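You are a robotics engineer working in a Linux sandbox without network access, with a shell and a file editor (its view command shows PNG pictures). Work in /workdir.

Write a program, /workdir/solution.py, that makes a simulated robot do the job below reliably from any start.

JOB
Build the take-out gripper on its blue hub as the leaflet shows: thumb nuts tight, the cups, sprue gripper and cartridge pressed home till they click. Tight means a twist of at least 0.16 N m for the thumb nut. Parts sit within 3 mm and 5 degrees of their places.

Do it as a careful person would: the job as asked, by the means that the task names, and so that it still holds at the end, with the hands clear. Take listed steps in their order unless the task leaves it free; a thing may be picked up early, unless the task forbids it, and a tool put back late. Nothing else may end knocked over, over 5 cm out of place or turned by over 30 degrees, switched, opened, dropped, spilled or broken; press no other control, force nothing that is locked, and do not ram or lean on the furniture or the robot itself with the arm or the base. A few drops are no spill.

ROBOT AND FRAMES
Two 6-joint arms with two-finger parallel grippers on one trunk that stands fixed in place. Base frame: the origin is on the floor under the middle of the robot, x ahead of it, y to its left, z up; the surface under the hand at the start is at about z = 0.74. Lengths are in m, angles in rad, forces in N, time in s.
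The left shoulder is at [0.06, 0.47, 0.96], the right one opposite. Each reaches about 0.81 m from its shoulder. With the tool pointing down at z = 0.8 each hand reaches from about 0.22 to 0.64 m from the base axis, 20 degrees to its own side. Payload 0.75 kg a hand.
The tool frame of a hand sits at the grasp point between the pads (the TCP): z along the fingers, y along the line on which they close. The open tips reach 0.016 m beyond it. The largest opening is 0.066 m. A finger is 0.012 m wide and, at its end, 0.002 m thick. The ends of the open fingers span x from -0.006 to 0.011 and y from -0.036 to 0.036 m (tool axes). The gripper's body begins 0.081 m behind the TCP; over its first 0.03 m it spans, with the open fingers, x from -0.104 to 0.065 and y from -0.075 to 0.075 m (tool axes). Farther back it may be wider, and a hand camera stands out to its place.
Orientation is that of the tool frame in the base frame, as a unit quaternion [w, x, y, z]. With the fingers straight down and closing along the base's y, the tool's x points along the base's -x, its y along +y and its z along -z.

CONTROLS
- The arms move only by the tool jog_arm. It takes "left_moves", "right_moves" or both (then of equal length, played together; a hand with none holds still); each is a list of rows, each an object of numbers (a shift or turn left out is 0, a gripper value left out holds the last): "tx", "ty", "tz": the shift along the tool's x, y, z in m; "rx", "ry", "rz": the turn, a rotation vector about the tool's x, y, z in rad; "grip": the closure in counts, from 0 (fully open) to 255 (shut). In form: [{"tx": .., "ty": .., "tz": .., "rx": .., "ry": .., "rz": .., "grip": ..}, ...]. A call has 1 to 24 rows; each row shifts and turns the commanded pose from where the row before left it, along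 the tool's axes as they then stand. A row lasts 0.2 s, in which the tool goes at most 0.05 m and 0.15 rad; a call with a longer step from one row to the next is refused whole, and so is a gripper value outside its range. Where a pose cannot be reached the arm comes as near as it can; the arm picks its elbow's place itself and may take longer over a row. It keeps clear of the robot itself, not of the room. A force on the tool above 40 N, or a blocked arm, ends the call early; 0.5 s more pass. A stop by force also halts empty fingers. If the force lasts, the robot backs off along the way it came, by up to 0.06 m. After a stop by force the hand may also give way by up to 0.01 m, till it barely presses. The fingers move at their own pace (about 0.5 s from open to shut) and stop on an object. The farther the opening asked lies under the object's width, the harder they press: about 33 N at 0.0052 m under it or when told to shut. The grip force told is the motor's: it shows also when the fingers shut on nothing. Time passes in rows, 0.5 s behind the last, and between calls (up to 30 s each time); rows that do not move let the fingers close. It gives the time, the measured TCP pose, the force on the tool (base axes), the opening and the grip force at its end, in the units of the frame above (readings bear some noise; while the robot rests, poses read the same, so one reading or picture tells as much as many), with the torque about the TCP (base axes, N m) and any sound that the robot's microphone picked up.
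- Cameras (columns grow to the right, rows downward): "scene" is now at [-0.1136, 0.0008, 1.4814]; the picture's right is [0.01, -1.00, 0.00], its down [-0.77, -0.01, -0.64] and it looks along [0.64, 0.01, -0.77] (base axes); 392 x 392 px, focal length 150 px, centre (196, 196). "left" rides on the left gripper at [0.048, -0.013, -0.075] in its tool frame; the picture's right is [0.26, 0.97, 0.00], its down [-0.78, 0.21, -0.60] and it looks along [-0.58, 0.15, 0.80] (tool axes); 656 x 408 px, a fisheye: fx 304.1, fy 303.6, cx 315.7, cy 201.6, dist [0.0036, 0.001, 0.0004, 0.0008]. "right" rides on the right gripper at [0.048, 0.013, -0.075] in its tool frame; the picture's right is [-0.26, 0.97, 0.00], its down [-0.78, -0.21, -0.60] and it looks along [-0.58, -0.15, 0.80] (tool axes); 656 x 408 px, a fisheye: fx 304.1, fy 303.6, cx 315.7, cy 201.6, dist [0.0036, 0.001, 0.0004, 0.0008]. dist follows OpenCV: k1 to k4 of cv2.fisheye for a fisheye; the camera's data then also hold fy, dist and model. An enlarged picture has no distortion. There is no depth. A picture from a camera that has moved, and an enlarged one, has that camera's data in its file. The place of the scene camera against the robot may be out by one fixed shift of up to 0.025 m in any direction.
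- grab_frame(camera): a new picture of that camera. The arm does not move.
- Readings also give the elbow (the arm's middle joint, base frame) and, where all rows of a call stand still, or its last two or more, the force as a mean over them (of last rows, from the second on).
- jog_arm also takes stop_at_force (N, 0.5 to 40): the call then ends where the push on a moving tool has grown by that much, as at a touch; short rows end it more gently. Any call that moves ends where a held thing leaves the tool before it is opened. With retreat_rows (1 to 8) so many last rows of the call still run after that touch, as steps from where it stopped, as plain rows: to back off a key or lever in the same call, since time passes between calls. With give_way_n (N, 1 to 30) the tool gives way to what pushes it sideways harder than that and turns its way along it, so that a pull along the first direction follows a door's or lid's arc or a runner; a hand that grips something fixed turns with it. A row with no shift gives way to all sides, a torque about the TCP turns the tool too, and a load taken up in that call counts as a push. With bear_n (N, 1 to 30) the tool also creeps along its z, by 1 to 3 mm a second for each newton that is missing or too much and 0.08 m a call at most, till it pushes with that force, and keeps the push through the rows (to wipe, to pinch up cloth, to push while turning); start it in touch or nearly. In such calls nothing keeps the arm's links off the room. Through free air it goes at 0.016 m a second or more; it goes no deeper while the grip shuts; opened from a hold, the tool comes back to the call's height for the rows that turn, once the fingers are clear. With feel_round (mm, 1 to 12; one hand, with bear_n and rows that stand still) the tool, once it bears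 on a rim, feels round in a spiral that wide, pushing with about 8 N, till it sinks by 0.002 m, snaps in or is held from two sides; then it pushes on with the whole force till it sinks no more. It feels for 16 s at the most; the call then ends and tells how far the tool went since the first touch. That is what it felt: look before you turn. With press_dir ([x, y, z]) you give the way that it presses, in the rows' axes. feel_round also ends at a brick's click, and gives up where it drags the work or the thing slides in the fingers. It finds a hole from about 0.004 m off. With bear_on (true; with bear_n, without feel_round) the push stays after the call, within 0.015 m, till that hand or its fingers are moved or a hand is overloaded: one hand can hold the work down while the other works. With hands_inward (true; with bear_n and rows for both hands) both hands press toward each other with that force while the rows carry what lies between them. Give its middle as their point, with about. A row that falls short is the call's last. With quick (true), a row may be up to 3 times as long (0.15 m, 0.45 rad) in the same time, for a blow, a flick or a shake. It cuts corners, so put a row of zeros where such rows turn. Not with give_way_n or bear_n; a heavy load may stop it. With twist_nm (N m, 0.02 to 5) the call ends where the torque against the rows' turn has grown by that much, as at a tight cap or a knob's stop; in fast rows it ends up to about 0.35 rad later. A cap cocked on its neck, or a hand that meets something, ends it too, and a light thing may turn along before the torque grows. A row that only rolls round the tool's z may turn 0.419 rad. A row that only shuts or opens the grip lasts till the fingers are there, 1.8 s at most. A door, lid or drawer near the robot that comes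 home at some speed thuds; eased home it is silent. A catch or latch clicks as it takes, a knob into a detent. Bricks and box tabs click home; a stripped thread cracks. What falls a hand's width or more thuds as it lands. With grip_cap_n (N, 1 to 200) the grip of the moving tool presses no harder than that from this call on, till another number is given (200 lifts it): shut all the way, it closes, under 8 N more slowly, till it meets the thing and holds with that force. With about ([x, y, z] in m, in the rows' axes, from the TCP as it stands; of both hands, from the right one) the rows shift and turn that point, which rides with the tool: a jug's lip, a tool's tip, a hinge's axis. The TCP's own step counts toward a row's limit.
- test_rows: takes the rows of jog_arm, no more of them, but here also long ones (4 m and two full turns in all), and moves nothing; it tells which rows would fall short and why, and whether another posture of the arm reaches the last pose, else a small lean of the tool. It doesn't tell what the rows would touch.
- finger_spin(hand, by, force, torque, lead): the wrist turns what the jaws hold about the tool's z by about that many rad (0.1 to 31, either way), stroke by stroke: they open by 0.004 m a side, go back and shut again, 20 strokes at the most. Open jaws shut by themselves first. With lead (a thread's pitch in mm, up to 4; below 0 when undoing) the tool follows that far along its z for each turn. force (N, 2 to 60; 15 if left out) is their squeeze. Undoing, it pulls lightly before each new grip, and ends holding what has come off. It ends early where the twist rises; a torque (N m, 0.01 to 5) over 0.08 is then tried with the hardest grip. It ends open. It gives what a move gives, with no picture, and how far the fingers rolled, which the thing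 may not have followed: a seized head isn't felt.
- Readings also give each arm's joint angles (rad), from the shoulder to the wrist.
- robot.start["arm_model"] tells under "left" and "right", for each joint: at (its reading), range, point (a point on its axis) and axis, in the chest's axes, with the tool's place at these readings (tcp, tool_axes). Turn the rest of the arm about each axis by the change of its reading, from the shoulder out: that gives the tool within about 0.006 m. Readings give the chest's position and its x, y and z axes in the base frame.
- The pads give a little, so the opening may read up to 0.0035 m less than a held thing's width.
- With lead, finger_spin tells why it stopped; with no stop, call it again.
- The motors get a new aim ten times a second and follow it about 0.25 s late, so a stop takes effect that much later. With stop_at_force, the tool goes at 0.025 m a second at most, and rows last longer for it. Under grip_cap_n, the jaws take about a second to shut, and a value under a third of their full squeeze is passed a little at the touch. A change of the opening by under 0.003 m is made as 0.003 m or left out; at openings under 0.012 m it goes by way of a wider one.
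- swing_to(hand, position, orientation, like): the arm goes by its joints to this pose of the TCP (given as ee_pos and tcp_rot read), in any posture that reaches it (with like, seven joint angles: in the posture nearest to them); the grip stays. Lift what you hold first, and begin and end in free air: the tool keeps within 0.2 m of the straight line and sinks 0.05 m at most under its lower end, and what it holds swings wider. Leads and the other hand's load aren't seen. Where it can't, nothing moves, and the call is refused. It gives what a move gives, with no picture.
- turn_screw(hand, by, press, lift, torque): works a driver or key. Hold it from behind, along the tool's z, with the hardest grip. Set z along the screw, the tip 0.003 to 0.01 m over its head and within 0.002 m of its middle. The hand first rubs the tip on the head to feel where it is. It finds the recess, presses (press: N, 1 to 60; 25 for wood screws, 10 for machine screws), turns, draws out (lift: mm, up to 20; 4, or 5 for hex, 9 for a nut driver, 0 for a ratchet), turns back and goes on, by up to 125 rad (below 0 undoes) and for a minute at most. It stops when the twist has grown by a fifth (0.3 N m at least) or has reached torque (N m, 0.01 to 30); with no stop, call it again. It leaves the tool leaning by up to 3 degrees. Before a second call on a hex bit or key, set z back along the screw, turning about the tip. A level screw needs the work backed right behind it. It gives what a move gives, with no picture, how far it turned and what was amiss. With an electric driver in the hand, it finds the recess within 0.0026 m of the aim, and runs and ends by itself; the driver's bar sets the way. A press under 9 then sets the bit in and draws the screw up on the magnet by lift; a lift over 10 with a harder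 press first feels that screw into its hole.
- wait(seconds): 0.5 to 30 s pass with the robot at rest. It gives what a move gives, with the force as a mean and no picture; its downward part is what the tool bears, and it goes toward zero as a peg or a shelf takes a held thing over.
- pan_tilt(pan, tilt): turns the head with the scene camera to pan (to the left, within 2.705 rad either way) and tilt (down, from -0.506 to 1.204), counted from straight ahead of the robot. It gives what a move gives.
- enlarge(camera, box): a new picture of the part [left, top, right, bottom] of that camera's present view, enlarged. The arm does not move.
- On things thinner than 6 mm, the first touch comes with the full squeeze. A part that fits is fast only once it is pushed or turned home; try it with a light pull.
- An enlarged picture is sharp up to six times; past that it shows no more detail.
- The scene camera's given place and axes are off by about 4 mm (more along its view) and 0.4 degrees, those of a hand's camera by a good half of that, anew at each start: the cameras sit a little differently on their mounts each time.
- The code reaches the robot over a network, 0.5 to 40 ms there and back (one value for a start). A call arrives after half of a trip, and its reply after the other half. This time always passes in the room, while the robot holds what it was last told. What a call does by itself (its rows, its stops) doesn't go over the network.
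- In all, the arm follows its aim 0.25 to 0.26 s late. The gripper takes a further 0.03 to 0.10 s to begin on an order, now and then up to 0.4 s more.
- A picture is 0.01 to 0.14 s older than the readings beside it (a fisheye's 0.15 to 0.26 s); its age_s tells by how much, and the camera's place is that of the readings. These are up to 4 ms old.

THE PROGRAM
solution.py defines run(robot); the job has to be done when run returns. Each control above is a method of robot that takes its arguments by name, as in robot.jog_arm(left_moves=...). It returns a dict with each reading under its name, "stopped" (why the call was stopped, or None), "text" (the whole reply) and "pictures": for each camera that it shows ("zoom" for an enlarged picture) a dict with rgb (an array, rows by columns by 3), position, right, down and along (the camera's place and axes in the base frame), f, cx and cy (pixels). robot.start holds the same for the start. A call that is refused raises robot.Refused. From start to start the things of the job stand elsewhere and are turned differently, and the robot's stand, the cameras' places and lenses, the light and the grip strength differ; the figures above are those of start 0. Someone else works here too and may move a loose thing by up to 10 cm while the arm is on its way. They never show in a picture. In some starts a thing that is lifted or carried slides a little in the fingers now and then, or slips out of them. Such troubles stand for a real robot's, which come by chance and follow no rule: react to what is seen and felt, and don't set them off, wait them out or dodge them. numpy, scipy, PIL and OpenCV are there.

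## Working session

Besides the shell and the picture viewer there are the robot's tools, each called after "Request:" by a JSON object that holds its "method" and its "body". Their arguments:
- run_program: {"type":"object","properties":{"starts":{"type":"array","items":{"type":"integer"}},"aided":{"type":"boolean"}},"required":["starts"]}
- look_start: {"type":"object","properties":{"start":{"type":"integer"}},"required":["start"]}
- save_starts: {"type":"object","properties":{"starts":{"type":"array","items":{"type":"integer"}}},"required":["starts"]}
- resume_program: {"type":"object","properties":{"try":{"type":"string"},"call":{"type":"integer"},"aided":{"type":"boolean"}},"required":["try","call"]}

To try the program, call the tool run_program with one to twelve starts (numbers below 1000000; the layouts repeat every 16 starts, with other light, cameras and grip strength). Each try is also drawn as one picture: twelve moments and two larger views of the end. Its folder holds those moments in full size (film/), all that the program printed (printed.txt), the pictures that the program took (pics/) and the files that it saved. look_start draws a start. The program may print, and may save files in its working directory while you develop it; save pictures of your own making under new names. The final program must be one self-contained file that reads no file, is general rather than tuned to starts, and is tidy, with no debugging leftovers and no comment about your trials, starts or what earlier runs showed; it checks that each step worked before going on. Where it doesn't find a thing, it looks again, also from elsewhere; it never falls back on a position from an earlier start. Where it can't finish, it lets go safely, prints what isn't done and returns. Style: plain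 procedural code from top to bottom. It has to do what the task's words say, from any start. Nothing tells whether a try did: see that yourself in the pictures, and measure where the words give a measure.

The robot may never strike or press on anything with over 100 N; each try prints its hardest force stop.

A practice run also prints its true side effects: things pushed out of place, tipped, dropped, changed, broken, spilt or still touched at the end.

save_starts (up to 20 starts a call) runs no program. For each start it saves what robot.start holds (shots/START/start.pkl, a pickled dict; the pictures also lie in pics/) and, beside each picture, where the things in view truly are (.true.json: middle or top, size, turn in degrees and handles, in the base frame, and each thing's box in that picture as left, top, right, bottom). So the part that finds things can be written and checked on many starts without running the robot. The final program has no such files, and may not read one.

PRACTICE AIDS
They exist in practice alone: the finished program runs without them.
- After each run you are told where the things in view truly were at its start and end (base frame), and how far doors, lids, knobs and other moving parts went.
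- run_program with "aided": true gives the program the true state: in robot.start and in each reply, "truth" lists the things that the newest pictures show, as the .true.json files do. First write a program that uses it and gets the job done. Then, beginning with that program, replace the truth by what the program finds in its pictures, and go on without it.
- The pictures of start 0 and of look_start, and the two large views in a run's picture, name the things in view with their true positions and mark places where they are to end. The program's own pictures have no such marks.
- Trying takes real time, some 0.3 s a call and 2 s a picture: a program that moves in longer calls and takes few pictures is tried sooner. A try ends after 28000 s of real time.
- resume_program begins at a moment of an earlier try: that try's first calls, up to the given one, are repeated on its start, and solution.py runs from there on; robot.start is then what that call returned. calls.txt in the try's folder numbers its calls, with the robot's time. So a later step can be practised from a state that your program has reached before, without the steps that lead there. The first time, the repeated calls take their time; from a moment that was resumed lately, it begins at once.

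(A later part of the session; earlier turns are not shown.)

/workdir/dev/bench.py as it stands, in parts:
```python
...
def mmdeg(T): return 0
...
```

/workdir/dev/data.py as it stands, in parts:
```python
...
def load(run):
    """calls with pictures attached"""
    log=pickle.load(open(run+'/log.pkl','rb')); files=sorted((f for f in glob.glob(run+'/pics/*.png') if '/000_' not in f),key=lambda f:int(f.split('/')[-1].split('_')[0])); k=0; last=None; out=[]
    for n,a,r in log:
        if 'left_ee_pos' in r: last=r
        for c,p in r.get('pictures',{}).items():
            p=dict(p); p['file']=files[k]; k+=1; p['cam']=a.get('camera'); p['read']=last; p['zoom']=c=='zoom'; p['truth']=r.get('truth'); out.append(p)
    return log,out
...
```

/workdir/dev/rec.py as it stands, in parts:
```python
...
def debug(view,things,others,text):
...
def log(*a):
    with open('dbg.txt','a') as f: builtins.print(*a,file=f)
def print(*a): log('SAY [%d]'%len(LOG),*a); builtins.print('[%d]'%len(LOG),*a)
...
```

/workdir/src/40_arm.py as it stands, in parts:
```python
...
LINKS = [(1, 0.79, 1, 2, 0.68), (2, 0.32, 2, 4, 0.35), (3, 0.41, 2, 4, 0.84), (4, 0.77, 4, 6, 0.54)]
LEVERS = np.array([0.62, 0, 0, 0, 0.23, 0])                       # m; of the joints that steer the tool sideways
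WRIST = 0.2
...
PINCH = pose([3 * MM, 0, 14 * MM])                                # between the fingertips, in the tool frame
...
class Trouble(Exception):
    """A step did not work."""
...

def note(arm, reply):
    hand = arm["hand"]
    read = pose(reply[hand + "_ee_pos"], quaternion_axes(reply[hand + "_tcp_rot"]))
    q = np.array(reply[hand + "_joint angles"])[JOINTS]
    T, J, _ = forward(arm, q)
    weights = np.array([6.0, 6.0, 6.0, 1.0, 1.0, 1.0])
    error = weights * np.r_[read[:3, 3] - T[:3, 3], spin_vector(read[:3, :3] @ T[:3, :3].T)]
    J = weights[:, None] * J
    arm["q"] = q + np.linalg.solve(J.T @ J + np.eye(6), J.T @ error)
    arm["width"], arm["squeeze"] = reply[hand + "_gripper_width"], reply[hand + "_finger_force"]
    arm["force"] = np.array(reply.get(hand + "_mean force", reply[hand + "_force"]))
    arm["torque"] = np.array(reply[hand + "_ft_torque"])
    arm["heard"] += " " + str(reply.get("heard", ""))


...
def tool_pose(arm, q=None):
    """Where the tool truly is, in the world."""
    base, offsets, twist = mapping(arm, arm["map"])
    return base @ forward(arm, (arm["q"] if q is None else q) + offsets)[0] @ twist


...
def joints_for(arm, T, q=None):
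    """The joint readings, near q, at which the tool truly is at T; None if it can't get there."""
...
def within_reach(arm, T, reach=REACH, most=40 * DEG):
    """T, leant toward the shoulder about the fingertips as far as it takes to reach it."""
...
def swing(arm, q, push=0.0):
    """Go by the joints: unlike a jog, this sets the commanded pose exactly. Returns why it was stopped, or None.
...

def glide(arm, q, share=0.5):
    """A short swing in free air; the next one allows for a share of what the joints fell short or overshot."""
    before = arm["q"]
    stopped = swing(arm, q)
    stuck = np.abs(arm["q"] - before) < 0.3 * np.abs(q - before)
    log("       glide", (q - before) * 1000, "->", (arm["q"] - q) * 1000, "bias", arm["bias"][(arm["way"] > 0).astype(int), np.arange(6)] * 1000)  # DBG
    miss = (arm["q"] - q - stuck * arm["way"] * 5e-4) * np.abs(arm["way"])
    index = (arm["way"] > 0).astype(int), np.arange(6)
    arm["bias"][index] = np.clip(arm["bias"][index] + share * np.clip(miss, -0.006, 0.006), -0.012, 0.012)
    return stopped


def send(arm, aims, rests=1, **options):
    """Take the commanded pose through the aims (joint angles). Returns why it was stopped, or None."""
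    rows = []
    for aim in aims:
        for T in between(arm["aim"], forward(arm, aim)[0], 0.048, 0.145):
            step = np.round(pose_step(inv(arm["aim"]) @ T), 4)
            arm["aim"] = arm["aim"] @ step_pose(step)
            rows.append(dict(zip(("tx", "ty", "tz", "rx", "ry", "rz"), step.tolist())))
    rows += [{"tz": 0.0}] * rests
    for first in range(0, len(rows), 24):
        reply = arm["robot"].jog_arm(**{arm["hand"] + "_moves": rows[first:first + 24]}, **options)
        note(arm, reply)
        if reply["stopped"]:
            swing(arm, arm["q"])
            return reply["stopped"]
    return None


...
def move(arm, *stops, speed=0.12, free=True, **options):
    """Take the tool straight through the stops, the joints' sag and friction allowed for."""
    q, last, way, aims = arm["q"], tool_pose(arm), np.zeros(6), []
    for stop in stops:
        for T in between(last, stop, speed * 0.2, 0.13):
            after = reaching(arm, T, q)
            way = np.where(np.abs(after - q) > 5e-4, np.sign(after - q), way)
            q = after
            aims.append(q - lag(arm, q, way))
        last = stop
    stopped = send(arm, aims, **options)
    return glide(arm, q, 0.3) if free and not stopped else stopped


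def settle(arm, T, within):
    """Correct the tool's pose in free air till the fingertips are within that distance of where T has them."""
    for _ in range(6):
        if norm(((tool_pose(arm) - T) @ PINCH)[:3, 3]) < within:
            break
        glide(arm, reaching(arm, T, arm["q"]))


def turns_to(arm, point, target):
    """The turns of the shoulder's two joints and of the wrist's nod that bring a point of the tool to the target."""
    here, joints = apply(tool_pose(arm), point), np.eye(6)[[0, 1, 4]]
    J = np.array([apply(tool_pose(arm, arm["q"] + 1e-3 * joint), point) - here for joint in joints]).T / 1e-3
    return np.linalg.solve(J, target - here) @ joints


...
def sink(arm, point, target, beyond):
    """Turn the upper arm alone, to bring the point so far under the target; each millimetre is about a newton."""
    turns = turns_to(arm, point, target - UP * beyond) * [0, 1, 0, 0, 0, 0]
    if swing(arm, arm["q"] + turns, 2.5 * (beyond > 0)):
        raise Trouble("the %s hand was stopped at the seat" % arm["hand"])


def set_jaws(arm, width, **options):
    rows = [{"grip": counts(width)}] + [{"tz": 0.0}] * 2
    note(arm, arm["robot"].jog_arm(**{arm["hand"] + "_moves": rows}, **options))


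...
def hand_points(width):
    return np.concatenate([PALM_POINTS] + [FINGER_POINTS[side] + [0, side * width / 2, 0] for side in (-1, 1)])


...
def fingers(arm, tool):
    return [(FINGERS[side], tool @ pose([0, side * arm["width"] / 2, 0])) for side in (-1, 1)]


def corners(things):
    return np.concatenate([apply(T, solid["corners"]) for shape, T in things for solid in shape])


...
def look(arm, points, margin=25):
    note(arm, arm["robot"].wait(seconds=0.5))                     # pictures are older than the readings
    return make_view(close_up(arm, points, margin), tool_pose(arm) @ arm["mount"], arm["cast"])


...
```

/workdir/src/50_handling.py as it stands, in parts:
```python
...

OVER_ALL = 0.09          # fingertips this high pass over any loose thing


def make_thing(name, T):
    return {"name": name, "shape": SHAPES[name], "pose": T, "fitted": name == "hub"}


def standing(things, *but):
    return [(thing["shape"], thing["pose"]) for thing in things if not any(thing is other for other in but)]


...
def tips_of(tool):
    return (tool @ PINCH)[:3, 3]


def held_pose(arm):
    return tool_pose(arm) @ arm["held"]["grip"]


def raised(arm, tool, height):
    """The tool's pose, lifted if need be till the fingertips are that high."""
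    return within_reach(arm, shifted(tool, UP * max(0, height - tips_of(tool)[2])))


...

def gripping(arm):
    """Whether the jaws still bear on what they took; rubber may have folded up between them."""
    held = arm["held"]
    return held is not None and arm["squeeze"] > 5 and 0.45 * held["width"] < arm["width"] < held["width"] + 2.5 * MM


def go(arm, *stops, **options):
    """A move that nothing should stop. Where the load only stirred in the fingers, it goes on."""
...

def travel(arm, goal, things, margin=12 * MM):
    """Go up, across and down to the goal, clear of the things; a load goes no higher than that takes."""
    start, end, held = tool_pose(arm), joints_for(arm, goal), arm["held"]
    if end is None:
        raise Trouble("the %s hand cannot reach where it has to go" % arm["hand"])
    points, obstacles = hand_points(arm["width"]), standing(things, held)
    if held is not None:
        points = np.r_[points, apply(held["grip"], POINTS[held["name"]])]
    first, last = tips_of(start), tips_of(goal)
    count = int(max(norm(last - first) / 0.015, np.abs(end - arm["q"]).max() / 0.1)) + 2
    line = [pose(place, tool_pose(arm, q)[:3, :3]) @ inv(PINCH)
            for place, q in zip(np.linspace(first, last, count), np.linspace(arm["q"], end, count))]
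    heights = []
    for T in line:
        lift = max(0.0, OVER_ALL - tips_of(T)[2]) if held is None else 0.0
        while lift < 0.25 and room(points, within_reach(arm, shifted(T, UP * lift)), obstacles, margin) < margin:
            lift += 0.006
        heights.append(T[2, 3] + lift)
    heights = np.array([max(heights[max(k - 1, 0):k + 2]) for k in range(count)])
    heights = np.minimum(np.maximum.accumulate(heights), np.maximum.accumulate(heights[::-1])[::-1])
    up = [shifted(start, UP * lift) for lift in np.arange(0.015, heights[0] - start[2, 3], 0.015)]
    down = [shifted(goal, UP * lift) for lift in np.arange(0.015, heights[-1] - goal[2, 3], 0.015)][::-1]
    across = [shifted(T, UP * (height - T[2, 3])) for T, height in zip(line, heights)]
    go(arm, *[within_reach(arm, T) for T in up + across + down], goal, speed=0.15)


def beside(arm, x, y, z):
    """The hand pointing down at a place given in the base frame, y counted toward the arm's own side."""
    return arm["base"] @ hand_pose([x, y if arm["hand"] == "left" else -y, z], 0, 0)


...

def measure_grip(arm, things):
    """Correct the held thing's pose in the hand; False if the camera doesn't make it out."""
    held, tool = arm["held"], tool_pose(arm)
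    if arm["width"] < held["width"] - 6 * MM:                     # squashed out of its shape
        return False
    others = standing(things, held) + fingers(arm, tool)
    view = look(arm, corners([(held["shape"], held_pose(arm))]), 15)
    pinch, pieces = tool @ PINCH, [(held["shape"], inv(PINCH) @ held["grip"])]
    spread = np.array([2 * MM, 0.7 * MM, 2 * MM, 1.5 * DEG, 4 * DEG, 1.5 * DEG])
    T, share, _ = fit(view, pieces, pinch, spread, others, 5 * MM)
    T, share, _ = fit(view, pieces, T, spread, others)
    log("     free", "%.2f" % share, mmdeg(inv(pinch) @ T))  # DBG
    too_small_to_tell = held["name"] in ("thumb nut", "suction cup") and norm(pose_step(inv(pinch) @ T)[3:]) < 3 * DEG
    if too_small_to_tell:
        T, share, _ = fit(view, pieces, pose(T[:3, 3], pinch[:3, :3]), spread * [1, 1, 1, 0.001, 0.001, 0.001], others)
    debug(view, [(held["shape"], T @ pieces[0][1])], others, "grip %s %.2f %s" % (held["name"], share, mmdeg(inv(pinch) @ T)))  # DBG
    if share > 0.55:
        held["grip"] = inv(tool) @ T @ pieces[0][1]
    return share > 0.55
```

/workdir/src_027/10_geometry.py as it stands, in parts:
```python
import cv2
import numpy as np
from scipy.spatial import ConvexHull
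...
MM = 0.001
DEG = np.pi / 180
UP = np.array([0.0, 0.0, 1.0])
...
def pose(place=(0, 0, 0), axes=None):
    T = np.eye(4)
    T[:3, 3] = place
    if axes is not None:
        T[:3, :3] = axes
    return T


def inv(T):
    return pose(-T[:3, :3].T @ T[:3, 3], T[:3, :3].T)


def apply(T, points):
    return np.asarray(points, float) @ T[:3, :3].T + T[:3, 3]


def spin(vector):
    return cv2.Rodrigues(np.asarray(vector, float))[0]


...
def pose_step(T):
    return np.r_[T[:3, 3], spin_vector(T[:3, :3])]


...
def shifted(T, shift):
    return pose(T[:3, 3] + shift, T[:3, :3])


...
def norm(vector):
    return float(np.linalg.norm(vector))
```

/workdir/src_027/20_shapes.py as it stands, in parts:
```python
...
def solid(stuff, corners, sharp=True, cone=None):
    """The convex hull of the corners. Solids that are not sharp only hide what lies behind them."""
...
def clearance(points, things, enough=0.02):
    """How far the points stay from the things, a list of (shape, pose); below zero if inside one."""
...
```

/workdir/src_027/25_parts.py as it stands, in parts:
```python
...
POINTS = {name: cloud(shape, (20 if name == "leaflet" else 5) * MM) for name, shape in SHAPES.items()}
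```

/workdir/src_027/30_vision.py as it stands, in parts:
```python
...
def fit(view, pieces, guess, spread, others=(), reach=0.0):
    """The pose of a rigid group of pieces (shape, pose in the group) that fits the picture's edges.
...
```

```bash
cd /workdir && for d in runs/02[5679]_start*; do python3 - $d <<'E'
import sys,re
d=sys.argv[1]; step=-1; out=[]
for l in open(d+'/dbg.txt'):
    if l.startswith('CHECKPOINT'): step=int(l.split()[1])
    if l.startswith('SAY') and 'built' not in l and 'no loose' not in l: out.append('s%d:%s'%(step,re.sub(r'Trying again: (the )?|; the commanded.*|stopped in row \d+ \(\w+ hand\): ','',l[4:].strip())[:75]))
print(d[5:],' | '.join(out[:5]))
E
done; cat runs/029_start10/printed.txt | tail -30; ls runs/029_start10 | grep -v '^[dv][0-9]'
```

```text
025_start0 
025_start1 s2:[366] thumb nut does not show in its seat.
025_start2 
025_start3 
026_start10 s2:[358] thumb nut does not show in its seat. | s9:[889] vacuum cartridge did not click. | s9:[902] there is no way to take a vacuum cartridge. | s9:[911] there is no way to take a vacuum cartridge. | s9:[920] there is no way to take a vacuum cartridge.
026_start11 s9:[858] vacuum cartridge would not enter its seat. | s9:[990] vacuum cartridge would not enter its seat. | s9:[1010] vacuum cartridge is not where it was. | s9:[1023] vacuum cartridge is not where it was. | s9:[1036] vacuum cartridge is not where it was.
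026_start12 s-1:[32] Stopped: the left camera does not make out the hub. Not done: cup rail
026_start13 
026_start14 s9:[853] vacuum cartridge would not enter its seat. | s9:[884] vacuum cartridge is not where it was. | s9:[909] vacuum cartridge is not where it was. | s9:[934] vacuum cartridge is not where it was. | s9:[959] vacuum cartridge is not where it was.
026_start15 s2:[338] thumb nut does not show in its seat.
026_start4 s1:[159] right hand was stopped: the held thing left the tool
026_start5 s2:[194] thumb nut is not where it was. | s9:[802] vacuum cartridge does not show in its seat. | s9:[813] there is no way to take a vacuum cartridge. | s9:[822] there is no way to take a vacuum cartridge. | s9:[831] there is no way to take a vacuum cartridge.
026_start6 s6:[661] suction cup has left the fingers. | s6:[685] suction cup has left the fingers. | s7:[739] suction cup is not where it was. | s7:[752] suction cup is not where it was. | s7:[765] suction cup is not where it was.
026_start7 s0:[79] left hand was stopped: the held thing left the tool | s6:[771] suction cup has left the fingers. | s6:[791] suction cup is not where it was. | s6:[806] suction cup is not where it was. | s7:[855] suction cup is not where it was.
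026_start8 s3:[655] fingers missed the thumb nut on its stud. | s9:[916] vacuum cartridge does not show in its seat. | s9:[927] there is no way to take a vacuum cartridge. | s9:[936] there is no way to take a vacuum cartridge. | s9:[945] there is no way to take a vacuum cartridge.
026_start9 s9:[886] vacuum cartridge does not show in its seat. | s9:[895] there is no way to take a vacuum cartridge. | s9:[902] there is no way to take a vacuum cartridge. | s9:[909] there is no way to take a vacuum cartridge. | s9:[916] there is no way to take a vacuum cartridge.
027_start10 s3:[474] left hand was stopped: the held thing left the tool | s3:[530] thumb nut is not where it was. | s3:[579] fingers missed the thumb nut on its stud. | s3:[741] Stopped: the thumb nut could not be fitted. Not done: thumb nut, suct
027_start11 s8:[1017] right hand cannot reach its next pose. | s9:[1391] Stopped: the vacuum cartridge could not be fitted. Not done: vacuum 
027_start12 s3:[580] right hand cannot reach its next pose. | s3:[599] right hand cannot reach its next pose. | s3:[618] right hand cannot reach its next pose. | s3:[637] right hand cannot reach its next pose. | s3:[656] right hand cannot reach its next pose.
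027_start14 s0:[84] cup rail has left the fingers. | s9:[1192] Stopped: the vacuum cartridge could not be fitted. Not done: vacuum 
027_start32 s1:[174] left hand was stopped: the held thing left the tool | s7:[896] right hand was stopped: the held thing left the tool | s9:[1311] Stopped: the vacuum cartridge could not be fitted. Not done: vacuum 
027_start33 s8:[961] right hand was stopped: the held thing left the tool | s9:[1254] Stopped: the vacuum cartridge could not be fitted. Not done: vacuum 
027_start34 s3:[575] thumb nut is not where it was. | s3:[791] Stopped: the thumb nut could not be fitted. Not done: thumb nut, suct
027_start5 s2:[273] fingers missed the thumb nut on its stud. | s3:[789] Stopped: the thumb nut could not be fitted. Not done: thumb nut, suct
027_start6 s0:[115] right hand was stopped: the held thing left the tool | s3:[522] thumb nut is not where it was. | s8:[1004] right hand cannot reach its next pose. | s9:[1373] Stopped: the vacuum cartridge could not be fitted. Not done: vacuum 
027_start7 s9:[1350] Stopped: the vacuum cartridge could not be fitted. Not done: vacuum 
027_start8 s4:[836] right hand was stopped: the held thing left the tool | s4:[855] suction cup is not where it was. | s4:[871] suction cup is not where it was. | s4:[887] suction cup is not where it was. | s4:[903] suction cup is not where it was.
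027_start9 s1:[158] left hand was stopped: the held thing left the tool | s9:[1384] Stopped: the vacuum cartridge could not be fitted. Not done: vacuum 
029_start10 s4:[1021] suction cup did not click. | s7:[1219] suction cup is not where it was. | s7:[1237] suction cup is not where it was. | s7:[1255] suction cup is not where it was. | s7:[1273] suction cup is not where it was.
029_start11 s1:[200] left hand was stopped: the arm was blocked | s1:[206] While setting it back: the left hand was stopped: the held thing left | s1:[265] cup rail is not where it was. | s1:[501] Stopped: the cup rail could not be fitted. Not done: cup rail, thumb 
029_start12 
029_start14 s8:[1070] right hand cannot reach its next pose. | s8:[1360] Stopped: the sprue gripper could not be fitted. Not done: sprue grip
029_start34 
029_start35 
029_start36 
029_start41 
029_start45 s2:[521] fingers missed the thumb nut on its stud.
029_start5 s3:[609] thumb nut is not where it was.
029_start6 
029_start7 
[1021] Trying again: the suction cup did not click.
[1219] Trying again: the suction cup is not where it was.
[1237] Trying again: the suction cup is not where it was.
[1255] Trying again: the suction cup is not where it was.
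[1273] Trying again: the suction cup is not where it was.
[1291] Trying again: the suction cup is not where it was.
[1309] Trying again: the suction cup is not where it was.
[1327] Trying again: the suction cup is not where it was.
[1343] Trying again: the right hand was stopped: stopped in row 16 (right hand): the force on the tool passed its limit at 56 N (the readings are from after the stop); the commanded pose is now the measured one.
[1361] Trying again: the suction cup is not where it was.
[1379] Trying again: the suction cup is not where it was.
[1382] Stopped: the suction cup could not be fitted. Not done: suction cup, sprue gripper, vacuum cartridge.
calls.txt
ck_0.pkl
ck_1.pkl
ck_2.pkl
ck_3.pkl
ck_4.pkl
ck_5.pkl
ck_6.pkl
ck_7.pkl
dbg.txt
film
film.png
log.pkl
pics
printed.txt
solution.py
```

```bash
cd /workdir && cat > dev/t48.py <<'E'
import pickle,sys,glob,re
import numpy as np
for d in sorted(glob.glob(sys.argv[1])):
    L=pickle.load(open(d+'/log.pkl','rb'))
    t=open(d+'/dbg.txt').read(); cps=[(int(a),int(b)) for a,b in re.findall(r'CHECKPOINT (\d+) (\d+)',t)]
    for h in('left','right'):
        last=None; grab=None
        for i,(n,k,r) in enumerate(L):
            if h+'_gripper_width' not in r: continue
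            w=r[h+'_gripper_width']; mine=(k.get('hand')==h or h+'_moves' in k)
            g=[x['grip'] for x in k.get(h+'_moves',[]) if 'grip' in x]
            if g: grab=(i,w) if g[-1]>140 and r[h+'_finger_force']>5 and w>0.005 else None
            elif grab and (w<0.6*grab[1] or (mine and 'left the' in str(r['stopped']))):
                step=max([a for a,b in cps if b<=i]+[-1])
                nx=[x[2] for x in L[i+1:i+8] if h+'_gripper_width' in x[2]]
                print(d[5:],h,'step',step,'call',i+1,'grab',grab[0]+1,'w %.1f -> %.1f'%(grab[1]*1000,w*1000),'z %.3f'%r[h+'_ee_pos'][2],'z0 %.3f'%L[grab[0]][2][h+'_ee_pos'][2],'dt %.1f'%(r['clock']-L[grab[0]][2]['clock']),'dist %.3f'%np.linalg.norm(np.array(r[h+'_ee_pos'])-L[grab[0]][2][h+'_ee_pos']),str(r['stopped'])[:50],r.get('heard'))
                if w<0.6*grab[1]: grab=None
E
python3 dev/t48.py 'runs/02[5679]_start*'
```

```text
026_start4 right step 1 call 158 grab 157 w 28.6 -> 26.6 z 0.852 z0 0.828 dt 1.1 dist 0.025 stopped in row 3 (right hand): the held thing left None
026_start7 left step 0 call 78 grab 77 w 13.3 -> 0.0 z 0.826 z0 0.804 dt 1.8 dist 0.022 stopped in row 4 (left hand): the held thing left  None
027_start10 left step 3 call 473 grab 472 w 22.3 -> 0.0 z 0.787 z0 0.765 dt 1.2 dist 0.023 stopped in row 4 (left hand): the held thing left  None
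027_start14 left step 0 call 84 grab 83 w 13.2 -> 6.5 z 0.821 z0 0.803 dt 1.3 dist 0.018 None None
027_start32 left step 1 call 173 grab 169 w 13.3 -> 0.0 z 0.838 z0 0.803 dt 5.1 dist 0.093 stopped in row 7 (left hand): the held thing left  None
027_start33 right step 2 call 431 grab 430 w 22.2 -> 0.0 z 0.860 z0 0.858 dt 1.6 dist 0.002 stopped in row 3 (right hand): the held thing left None
027_start33 right step 8 call 960 grab 938 w 18.9 -> 0.0 z 0.901 z0 0.818 dt 30.0 dist 0.222 stopped in row 5 (right hand): the held thing left None
027_start6 right step 0 call 114 grab 110 w 19.5 -> 0.0 z 0.808 z0 0.766 dt 4.9 dist 0.075 stopped in row 6 (right hand): the held thing left None
027_start7 right step 3 call 724 grab 722 w 22.7 -> 0.0 z 0.854 z0 0.852 dt 10.7 dist 0.021 stopped in row 6 (right hand): the held thing left None
027_start9 left step 1 call 157 grab 156 w 13.3 -> 0.0 z 0.824 z0 0.804 dt 1.5 dist 0.019 stopped in row 4 (left hand): the held thing left  None
029_start11 left step 1 call 205 grab 194 w 13.3 -> 0.0 z 0.798 z0 0.806 dt 14.1 dist 0.008 stopped in row 6 (left hand): the held thing left  None
029_start12 right step 3 call 807 grab 805 w 22.7 -> 0.0 z 0.855 z0 0.857 dt 8.4 dist 0.014 stopped in row 5 (right hand): the force on the to None
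```

```bash
cd /workdir && cp -r src src_029 && python3 - <<'E'
import re
def sub(f,a,b,n=1):
    s=open(f).read(); assert s.count(a)>=1,(f,a); assert n!=1 or s.count(a)==1,(f,a,s.count(a)); open(f,'w').write(s.replace(a,b))
def cut(f,a,b,new):
    s=open(f).read(); i=s.index(a); j=s.index(b,i) if b else len(s); open(f,'w').write(s[:i]+new+s[j:])
f='src/40_arm.py'
sub(f,'''    note(arm, reply)
    return reply["stopped"]


def glide''','''    note(arm, reply)
    note(arm, arm["robot"].wait(seconds=0.5))                     # the arm comes to rest only after the call
    return reply["stopped"]


def glide''')
cut(f,'def glide','def send','''def glide(arm, q):
    """A short swing in free air; the next one allows for a share of what the joints fell short or overshot."""
    before = arm["q"]  # DBG
    stopped = swing(arm, q)
    log("       glide", (q - before) * 1000, "->", (arm["q"] - q) * 1000, "bias", arm["bias"][(arm["way"] > 0).astype(int), np.arange(6)] * 1000)  # DBG
    miss = np.clip(arm["q"] - q, -0.008, 0.008) * np.abs(arm["way"])
    index = (arm["way"] > 0).astype(int), np.arange(6)
    arm["bias"][index] = np.clip(arm["bias"][index] + 0.2 * miss, -0.012, 0.012)
    return stopped


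''')
sub(f,'return glide(arm, q, 0.3) if','return glide(arm, q) if')
sub(f,'''    for _ in range(6):
        if norm(((tool''','''    for _ in range(8):
        if norm(((tool''')
cut(f,'def turns_to','def set_jaws','''def sink(arm, point, target, beyond, steer):
    """Turn the upper arm to bring a point of the tool so far under the target; each millimetre is about a newton.

    To steer, the shoulder swings and the wrist nods as well. The elbow, which is the least exact, is left alone."""
    here, joints = apply(tool_pose(arm), point), np.eye(6)[[0, 1, 4]]
    J = np.array([apply(tool_pose(arm, arm["q"] + 1e-3 * joint), point) - here for joint in joints]).T / 1e-3
    turns = np.linalg.solve(J, target - UP * beyond - here)
    turns[::2] *= steer & (np.abs(turns) * np.linalg.norm(J, axis=0) > 0.3 * MM)[::2]
    if swing(arm, arm["q"] + turns @ joints, 2.5 * (beyond > 0)):
        raise Trouble("the %s hand was stopped at the seat" % arm["hand"])


''')
cut(f,'LEVERS =','WRIST =','')
sub(f,'''    note(arm, arm["robot"].wait(seconds=0.5))                     # pictures are older than the readings
''','')

f='src/50_handling.py'
sub(f,'''"fitted": name == "hub"}''','''"entered": name == "hub", "fitted": name == "hub"}''')
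cut(f,'def raised','def gripping','''def forget(things, thing):
    things[:] = [other for other in things if other is not thing]


def room(arm, T, things, enough):
    """How far the hand and its load, at the pose T, stay from the table and the things."""
    points, held = hand_points(arm["width"]), arm["held"]
    if held is not None:
        points = np.r_[points, apply(held["grip"], POINTS[held["name"]])]
    points = apply(T, points)
    return min(points[:, 2].min(), clearance(points, standing(things, held), enough))


def lift_for(arm, T, things):
    """How much higher than T the hand passes well clear of the things; a load goes no higher than that takes."""
    lift = max(0.0, OVER_ALL - tips_of(T)[2]) if arm["held"] is None else 0.0
    while lift < 0.25 and room(arm, within_reach(arm, shifted(T, UP * lift)), things, MARGIN) < MARGIN:
        lift += 0.006
    return lift


def raised(arm, T, things):
    return within_reach(arm, shifted(T, UP * lift_for(arm, T, things)))


def way_out(arm, T, things):
    """The nearest pose, level with T, from which nothing is in the way straight up."""
    now = room(arm, T, things, MARGIN)
    shifts = [far * spin(UP * angle)[:, 0] for far in np.arange(0.006, 0.07, 0.006) for angle in np.arange(12) * 30 * DEG]
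    for shift, needed in [(np.zeros(3), 1 * MM)] + [(shift, 5 * MM) for shift in shifts]:
        upward = (shifted(T, shift + UP * rise) for rise in np.arange(0.008, 0.07, 0.008))
        outward = (shifted(T, shift * share) for share in (0.25, 0.5, 0.75, 1))
        if all(room(arm, step, things, MARGIN) > min(needed, now - MM) for step in itertools.chain(upward, outward)):
            return shifted(T, shift)
    return T


''')
sub(f,'''any loose thing
''','''any loose thing
MARGIN = 0.012
''')
cut(f,'def travel','def beside','''def travel(arm, goal, things):
    """Go out, up, across, down and in to the goal, clear of the things."""
    end = joints_for(arm, goal)
    if end is None:
        raise Trouble("the %s hand cannot reach where it has to go" % arm["hand"])
    leave, arrive = way_out(arm, tool_pose(arm), things), way_out(arm, goal, things)
    if norm(leave - tool_pose(arm)) + norm(arrive - goal) > 0: log("  way out", (leave - tool_pose(arm))[:3, 3] * 1000, (arrive - goal)[:3, 3] * 1000)  # DBG
    first, last = tips_of(leave), tips_of(arrive)
    count = int(max(norm(last - first) / 0.015, np.abs(end - arm["q"]).max() / 0.1)) + 2
    line = [pose(place, tool_pose(arm, q)[:3, :3]) @ inv(PINCH)
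            for place, q in zip(np.linspace(first, last, count), np.linspace(arm["q"], end, count))]
    heights = [T[2, 3] + lift_for(arm, T, things) for T in line]
    heights = np.array([max(heights[max(k - 1, 0):k + 2]) for k in range(count)])
    heights = np.minimum(np.maximum.accumulate(heights), np.maximum.accumulate(heights[::-1])[::-1])
    up = [shifted(leave, UP * lift) for lift in np.arange(0, heights[0] - leave[2, 3], 0.015)]
    down = [shifted(arrive, UP * lift) for lift in np.arange(0, heights[-1] - arrive[2, 3], 0.015)][::-1]
    across = [shifted(T, UP * (height - T[2, 3])) for T, height in zip(line, heights)]
    go(arm, *[within_reach(arm, T) for T in up + across + down], goal, speed=0.15)


''')
cut(f,'def measure_grip',None,'''def held_shape(arm):
    """The held thing's shape, about the fingertips; a cup that has folded up is as narrow as the jaws."""
    held = arm["held"]
    place = inv(PINCH) @ held["grip"]
    if held["name"] != "suction cup" or arm["width"] > held["width"] - 6 * MM:
        return held["shape"], place
    across = np.eye(3) - np.outer(place[1, :3], place[1, :3]) * (1 - (arm["width"] + 2.3 * MM) / held["width"])
    return [solid(piece["stuff"], piece["corners"] @ across / MM) for piece in held["shape"]], place


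def measure_grip(arm, things):
    """Correct the held thing's pose in the hand, if the camera makes it out."""
    held, tool = arm["held"], tool_pose(arm)
    others = standing(things, held) + fingers(arm, tool)
    view = look(arm, corners([(held["shape"], held_pose(arm))]), 15)
    pinch, pieces = tool @ PINCH, [held_shape(arm)]
    spread = np.array([2 * MM, 0.7 * MM, 2 * MM, 1.5 * DEG, 4 * DEG, 1.5 * DEG])
    T, share, _ = fit(view, pieces, pinch, spread, others, 5 * MM)
    T, share, _ = fit(view, pieces, T, spread, others)
    log("     free", "%.2f" % share, mmdeg(inv(pinch) @ T))  # DBG
    if held["name"] in ("thumb nut", "suction cup") and norm(pose_step(inv(pinch) @ T)[3:]) < 3 * DEG:
        spread[3:] *= 0.001                                       # so slight a turn of so small a thing can't be told
        T, share, _ = fit(view, pieces, pose(T[:3, 3], pinch[:3, :3]), spread, others)
    debug(view, [(pieces[0][0], T @ pieces[0][1])], others, "grip %s %.2f %s" % (held["name"], share, mmdeg(inv(pinch) @ T)))  # DBG
    if share > 0.5:
        held["grip"] = inv(tool) @ T @ pieces[0][1]
''')
sub('src/10_geometry.py','import cv2\n','import itertools\n\nimport cv2\n')
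E
cat dev/t26.py dev/t24.py | head -60
```

```text
exec(open('/workdir/dev/off.py').read())
def log(*a): print(*a)
def sh(p): 
    if p['merit']<-0.5: return 'none'
    a,b=p['start']@p['hold'],p['goal']@p['hold']
    return '%s m%.1f c%.1f y%.0f t%.0f h%.0f>%.0f start %s goal %s'%(p['arm']['hand'],p['merit']*1000,p['clear']*1000,tips_of(p['hold'])[1]*1000,180-lean_of(a)/DEG,heading_of(a)/DEG,heading_of(b)/DEG,p['start'][:2,3],p['goal'][:3,3])
BASEZ={'cup rail':(0,90),'thumb nut':(0,0),'suction cup':(0.010,0),'sprue gripper':(0.018,90),'vacuum cartridge':(0.018,0),'peg board':(0,0),'parts block':(0,90)}
def true_things(tr):
    things=[make_thing('hub',np.eye(4)),make_thing('leaflet',upright([0.135,0.10,0]))]
    for t in tr:
        if t['name'] in BASEZ:
            z,dy=BASEZ[t['name']]; things.append(make_thing(t['name'],upright([t['centre'][0]-0.515,t['centre'][1]+0.065,z],(t['yaw']+dy)*DEG)))
    return things
STEPS=[('cup rail',(x,0,0.066)) for x in(.042,-.042)]+[('thumb nut',(x,0,0.086)) for x in(.042,-.042)]+[('suction cup',(x,y,.1225)) for x in(.042,-.042) for y in (STEM,-STEM)]+[('sprue gripper',(0,0,.066)),('vacuum cartridge',(.0909,0,.066))]
if __name__=='__main__':
  for n in range(int(sys.argv[1]),16,2):
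    A=arms(n); things=true_things(pickle.load(open(glob.glob('/workdir/runs/02[34]_start%d/bench.pkl'%(16+n))[0],'rb'))[1]); t0=time.time(); print(n)
    things[1]['pose'][0,3]=[130,165,221,130,190,200,231,190,192,161,218,171,222,184,149,191][n]*MM
    for name,seat in STEPS:
        for k in range(3):
            p=plan_part(A,things,name,pose(seat)); p['thing']['pose']=p['goal']
            if p['to_seat']: p['thing']['fitted']=True; break
    print(time.time()-t0)
exec(open('/workdir/dev/bench.py').read())
def drawv(view,things):
    im=(255*(view['rgb']/255)**0.7).astype(np.uint8)
    for k,th in enumerate(things):
        e=visible_edges(view,[th],things[:k]+things[k+1:],4)
        for p in e['pixels']: cv2.circle(im,tuple(int(v) for v in np.round(p*8)),8,(0,255,0),-1,cv2.LINE_AA,3)
    return im
ims=[]
for n in range(int(sys.argv[1]),16,2):
    p,T,tr=bench(n); t0=time.time(); v=make_view(p,T,colour_cast(p)); P=grid(BENCH,0.003)
    c=candidates(v,HUB,all_round(np.eye(4),3,60,-30),P,1)
    H,s,C=fit(v,[(HUB,np.eye(4))],c[0],[0.01,0.01,0.012,0.4*DEG,0.4*DEG,3*DEG],reach=0.006)
    v['T']=inv(H)@T; P=grid(apply(inv(H),BENCH)*[1,1,0],0.003); things=[make_thing('hub',np.eye(4))]
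    spot(v,P,things,[])
    out=[]
    for t in tr:
        c=[(th['pose'][:2,3]-np.array(t['centre'][:2])+[0.515,-0.065],th) for th in things if th["name"]==t["name"]]
        if t['name'] in KINDS:
            if not c: out.append('MISSING '+t['name']); continue
            d,th=min(c,key=lambda x:norm(x[0])); out.append('%s %.0f,%.0f%s'%(t['name'][:5],*(d*1000),' %.0f°'%(wrap(yaw_of(th['pose'])-(t['yaw']+90)*DEG,np.pi/2)/DEG) if t['name'][:3] in('cup','spr','peg','par') else ''))
    print(n,'%.1fs'%(time.time()-t0),' | '.join(out))
    cv2.imwrite('/tmp/l%d.png'%n,drawv(v,standing(things))[...,::-1])
```

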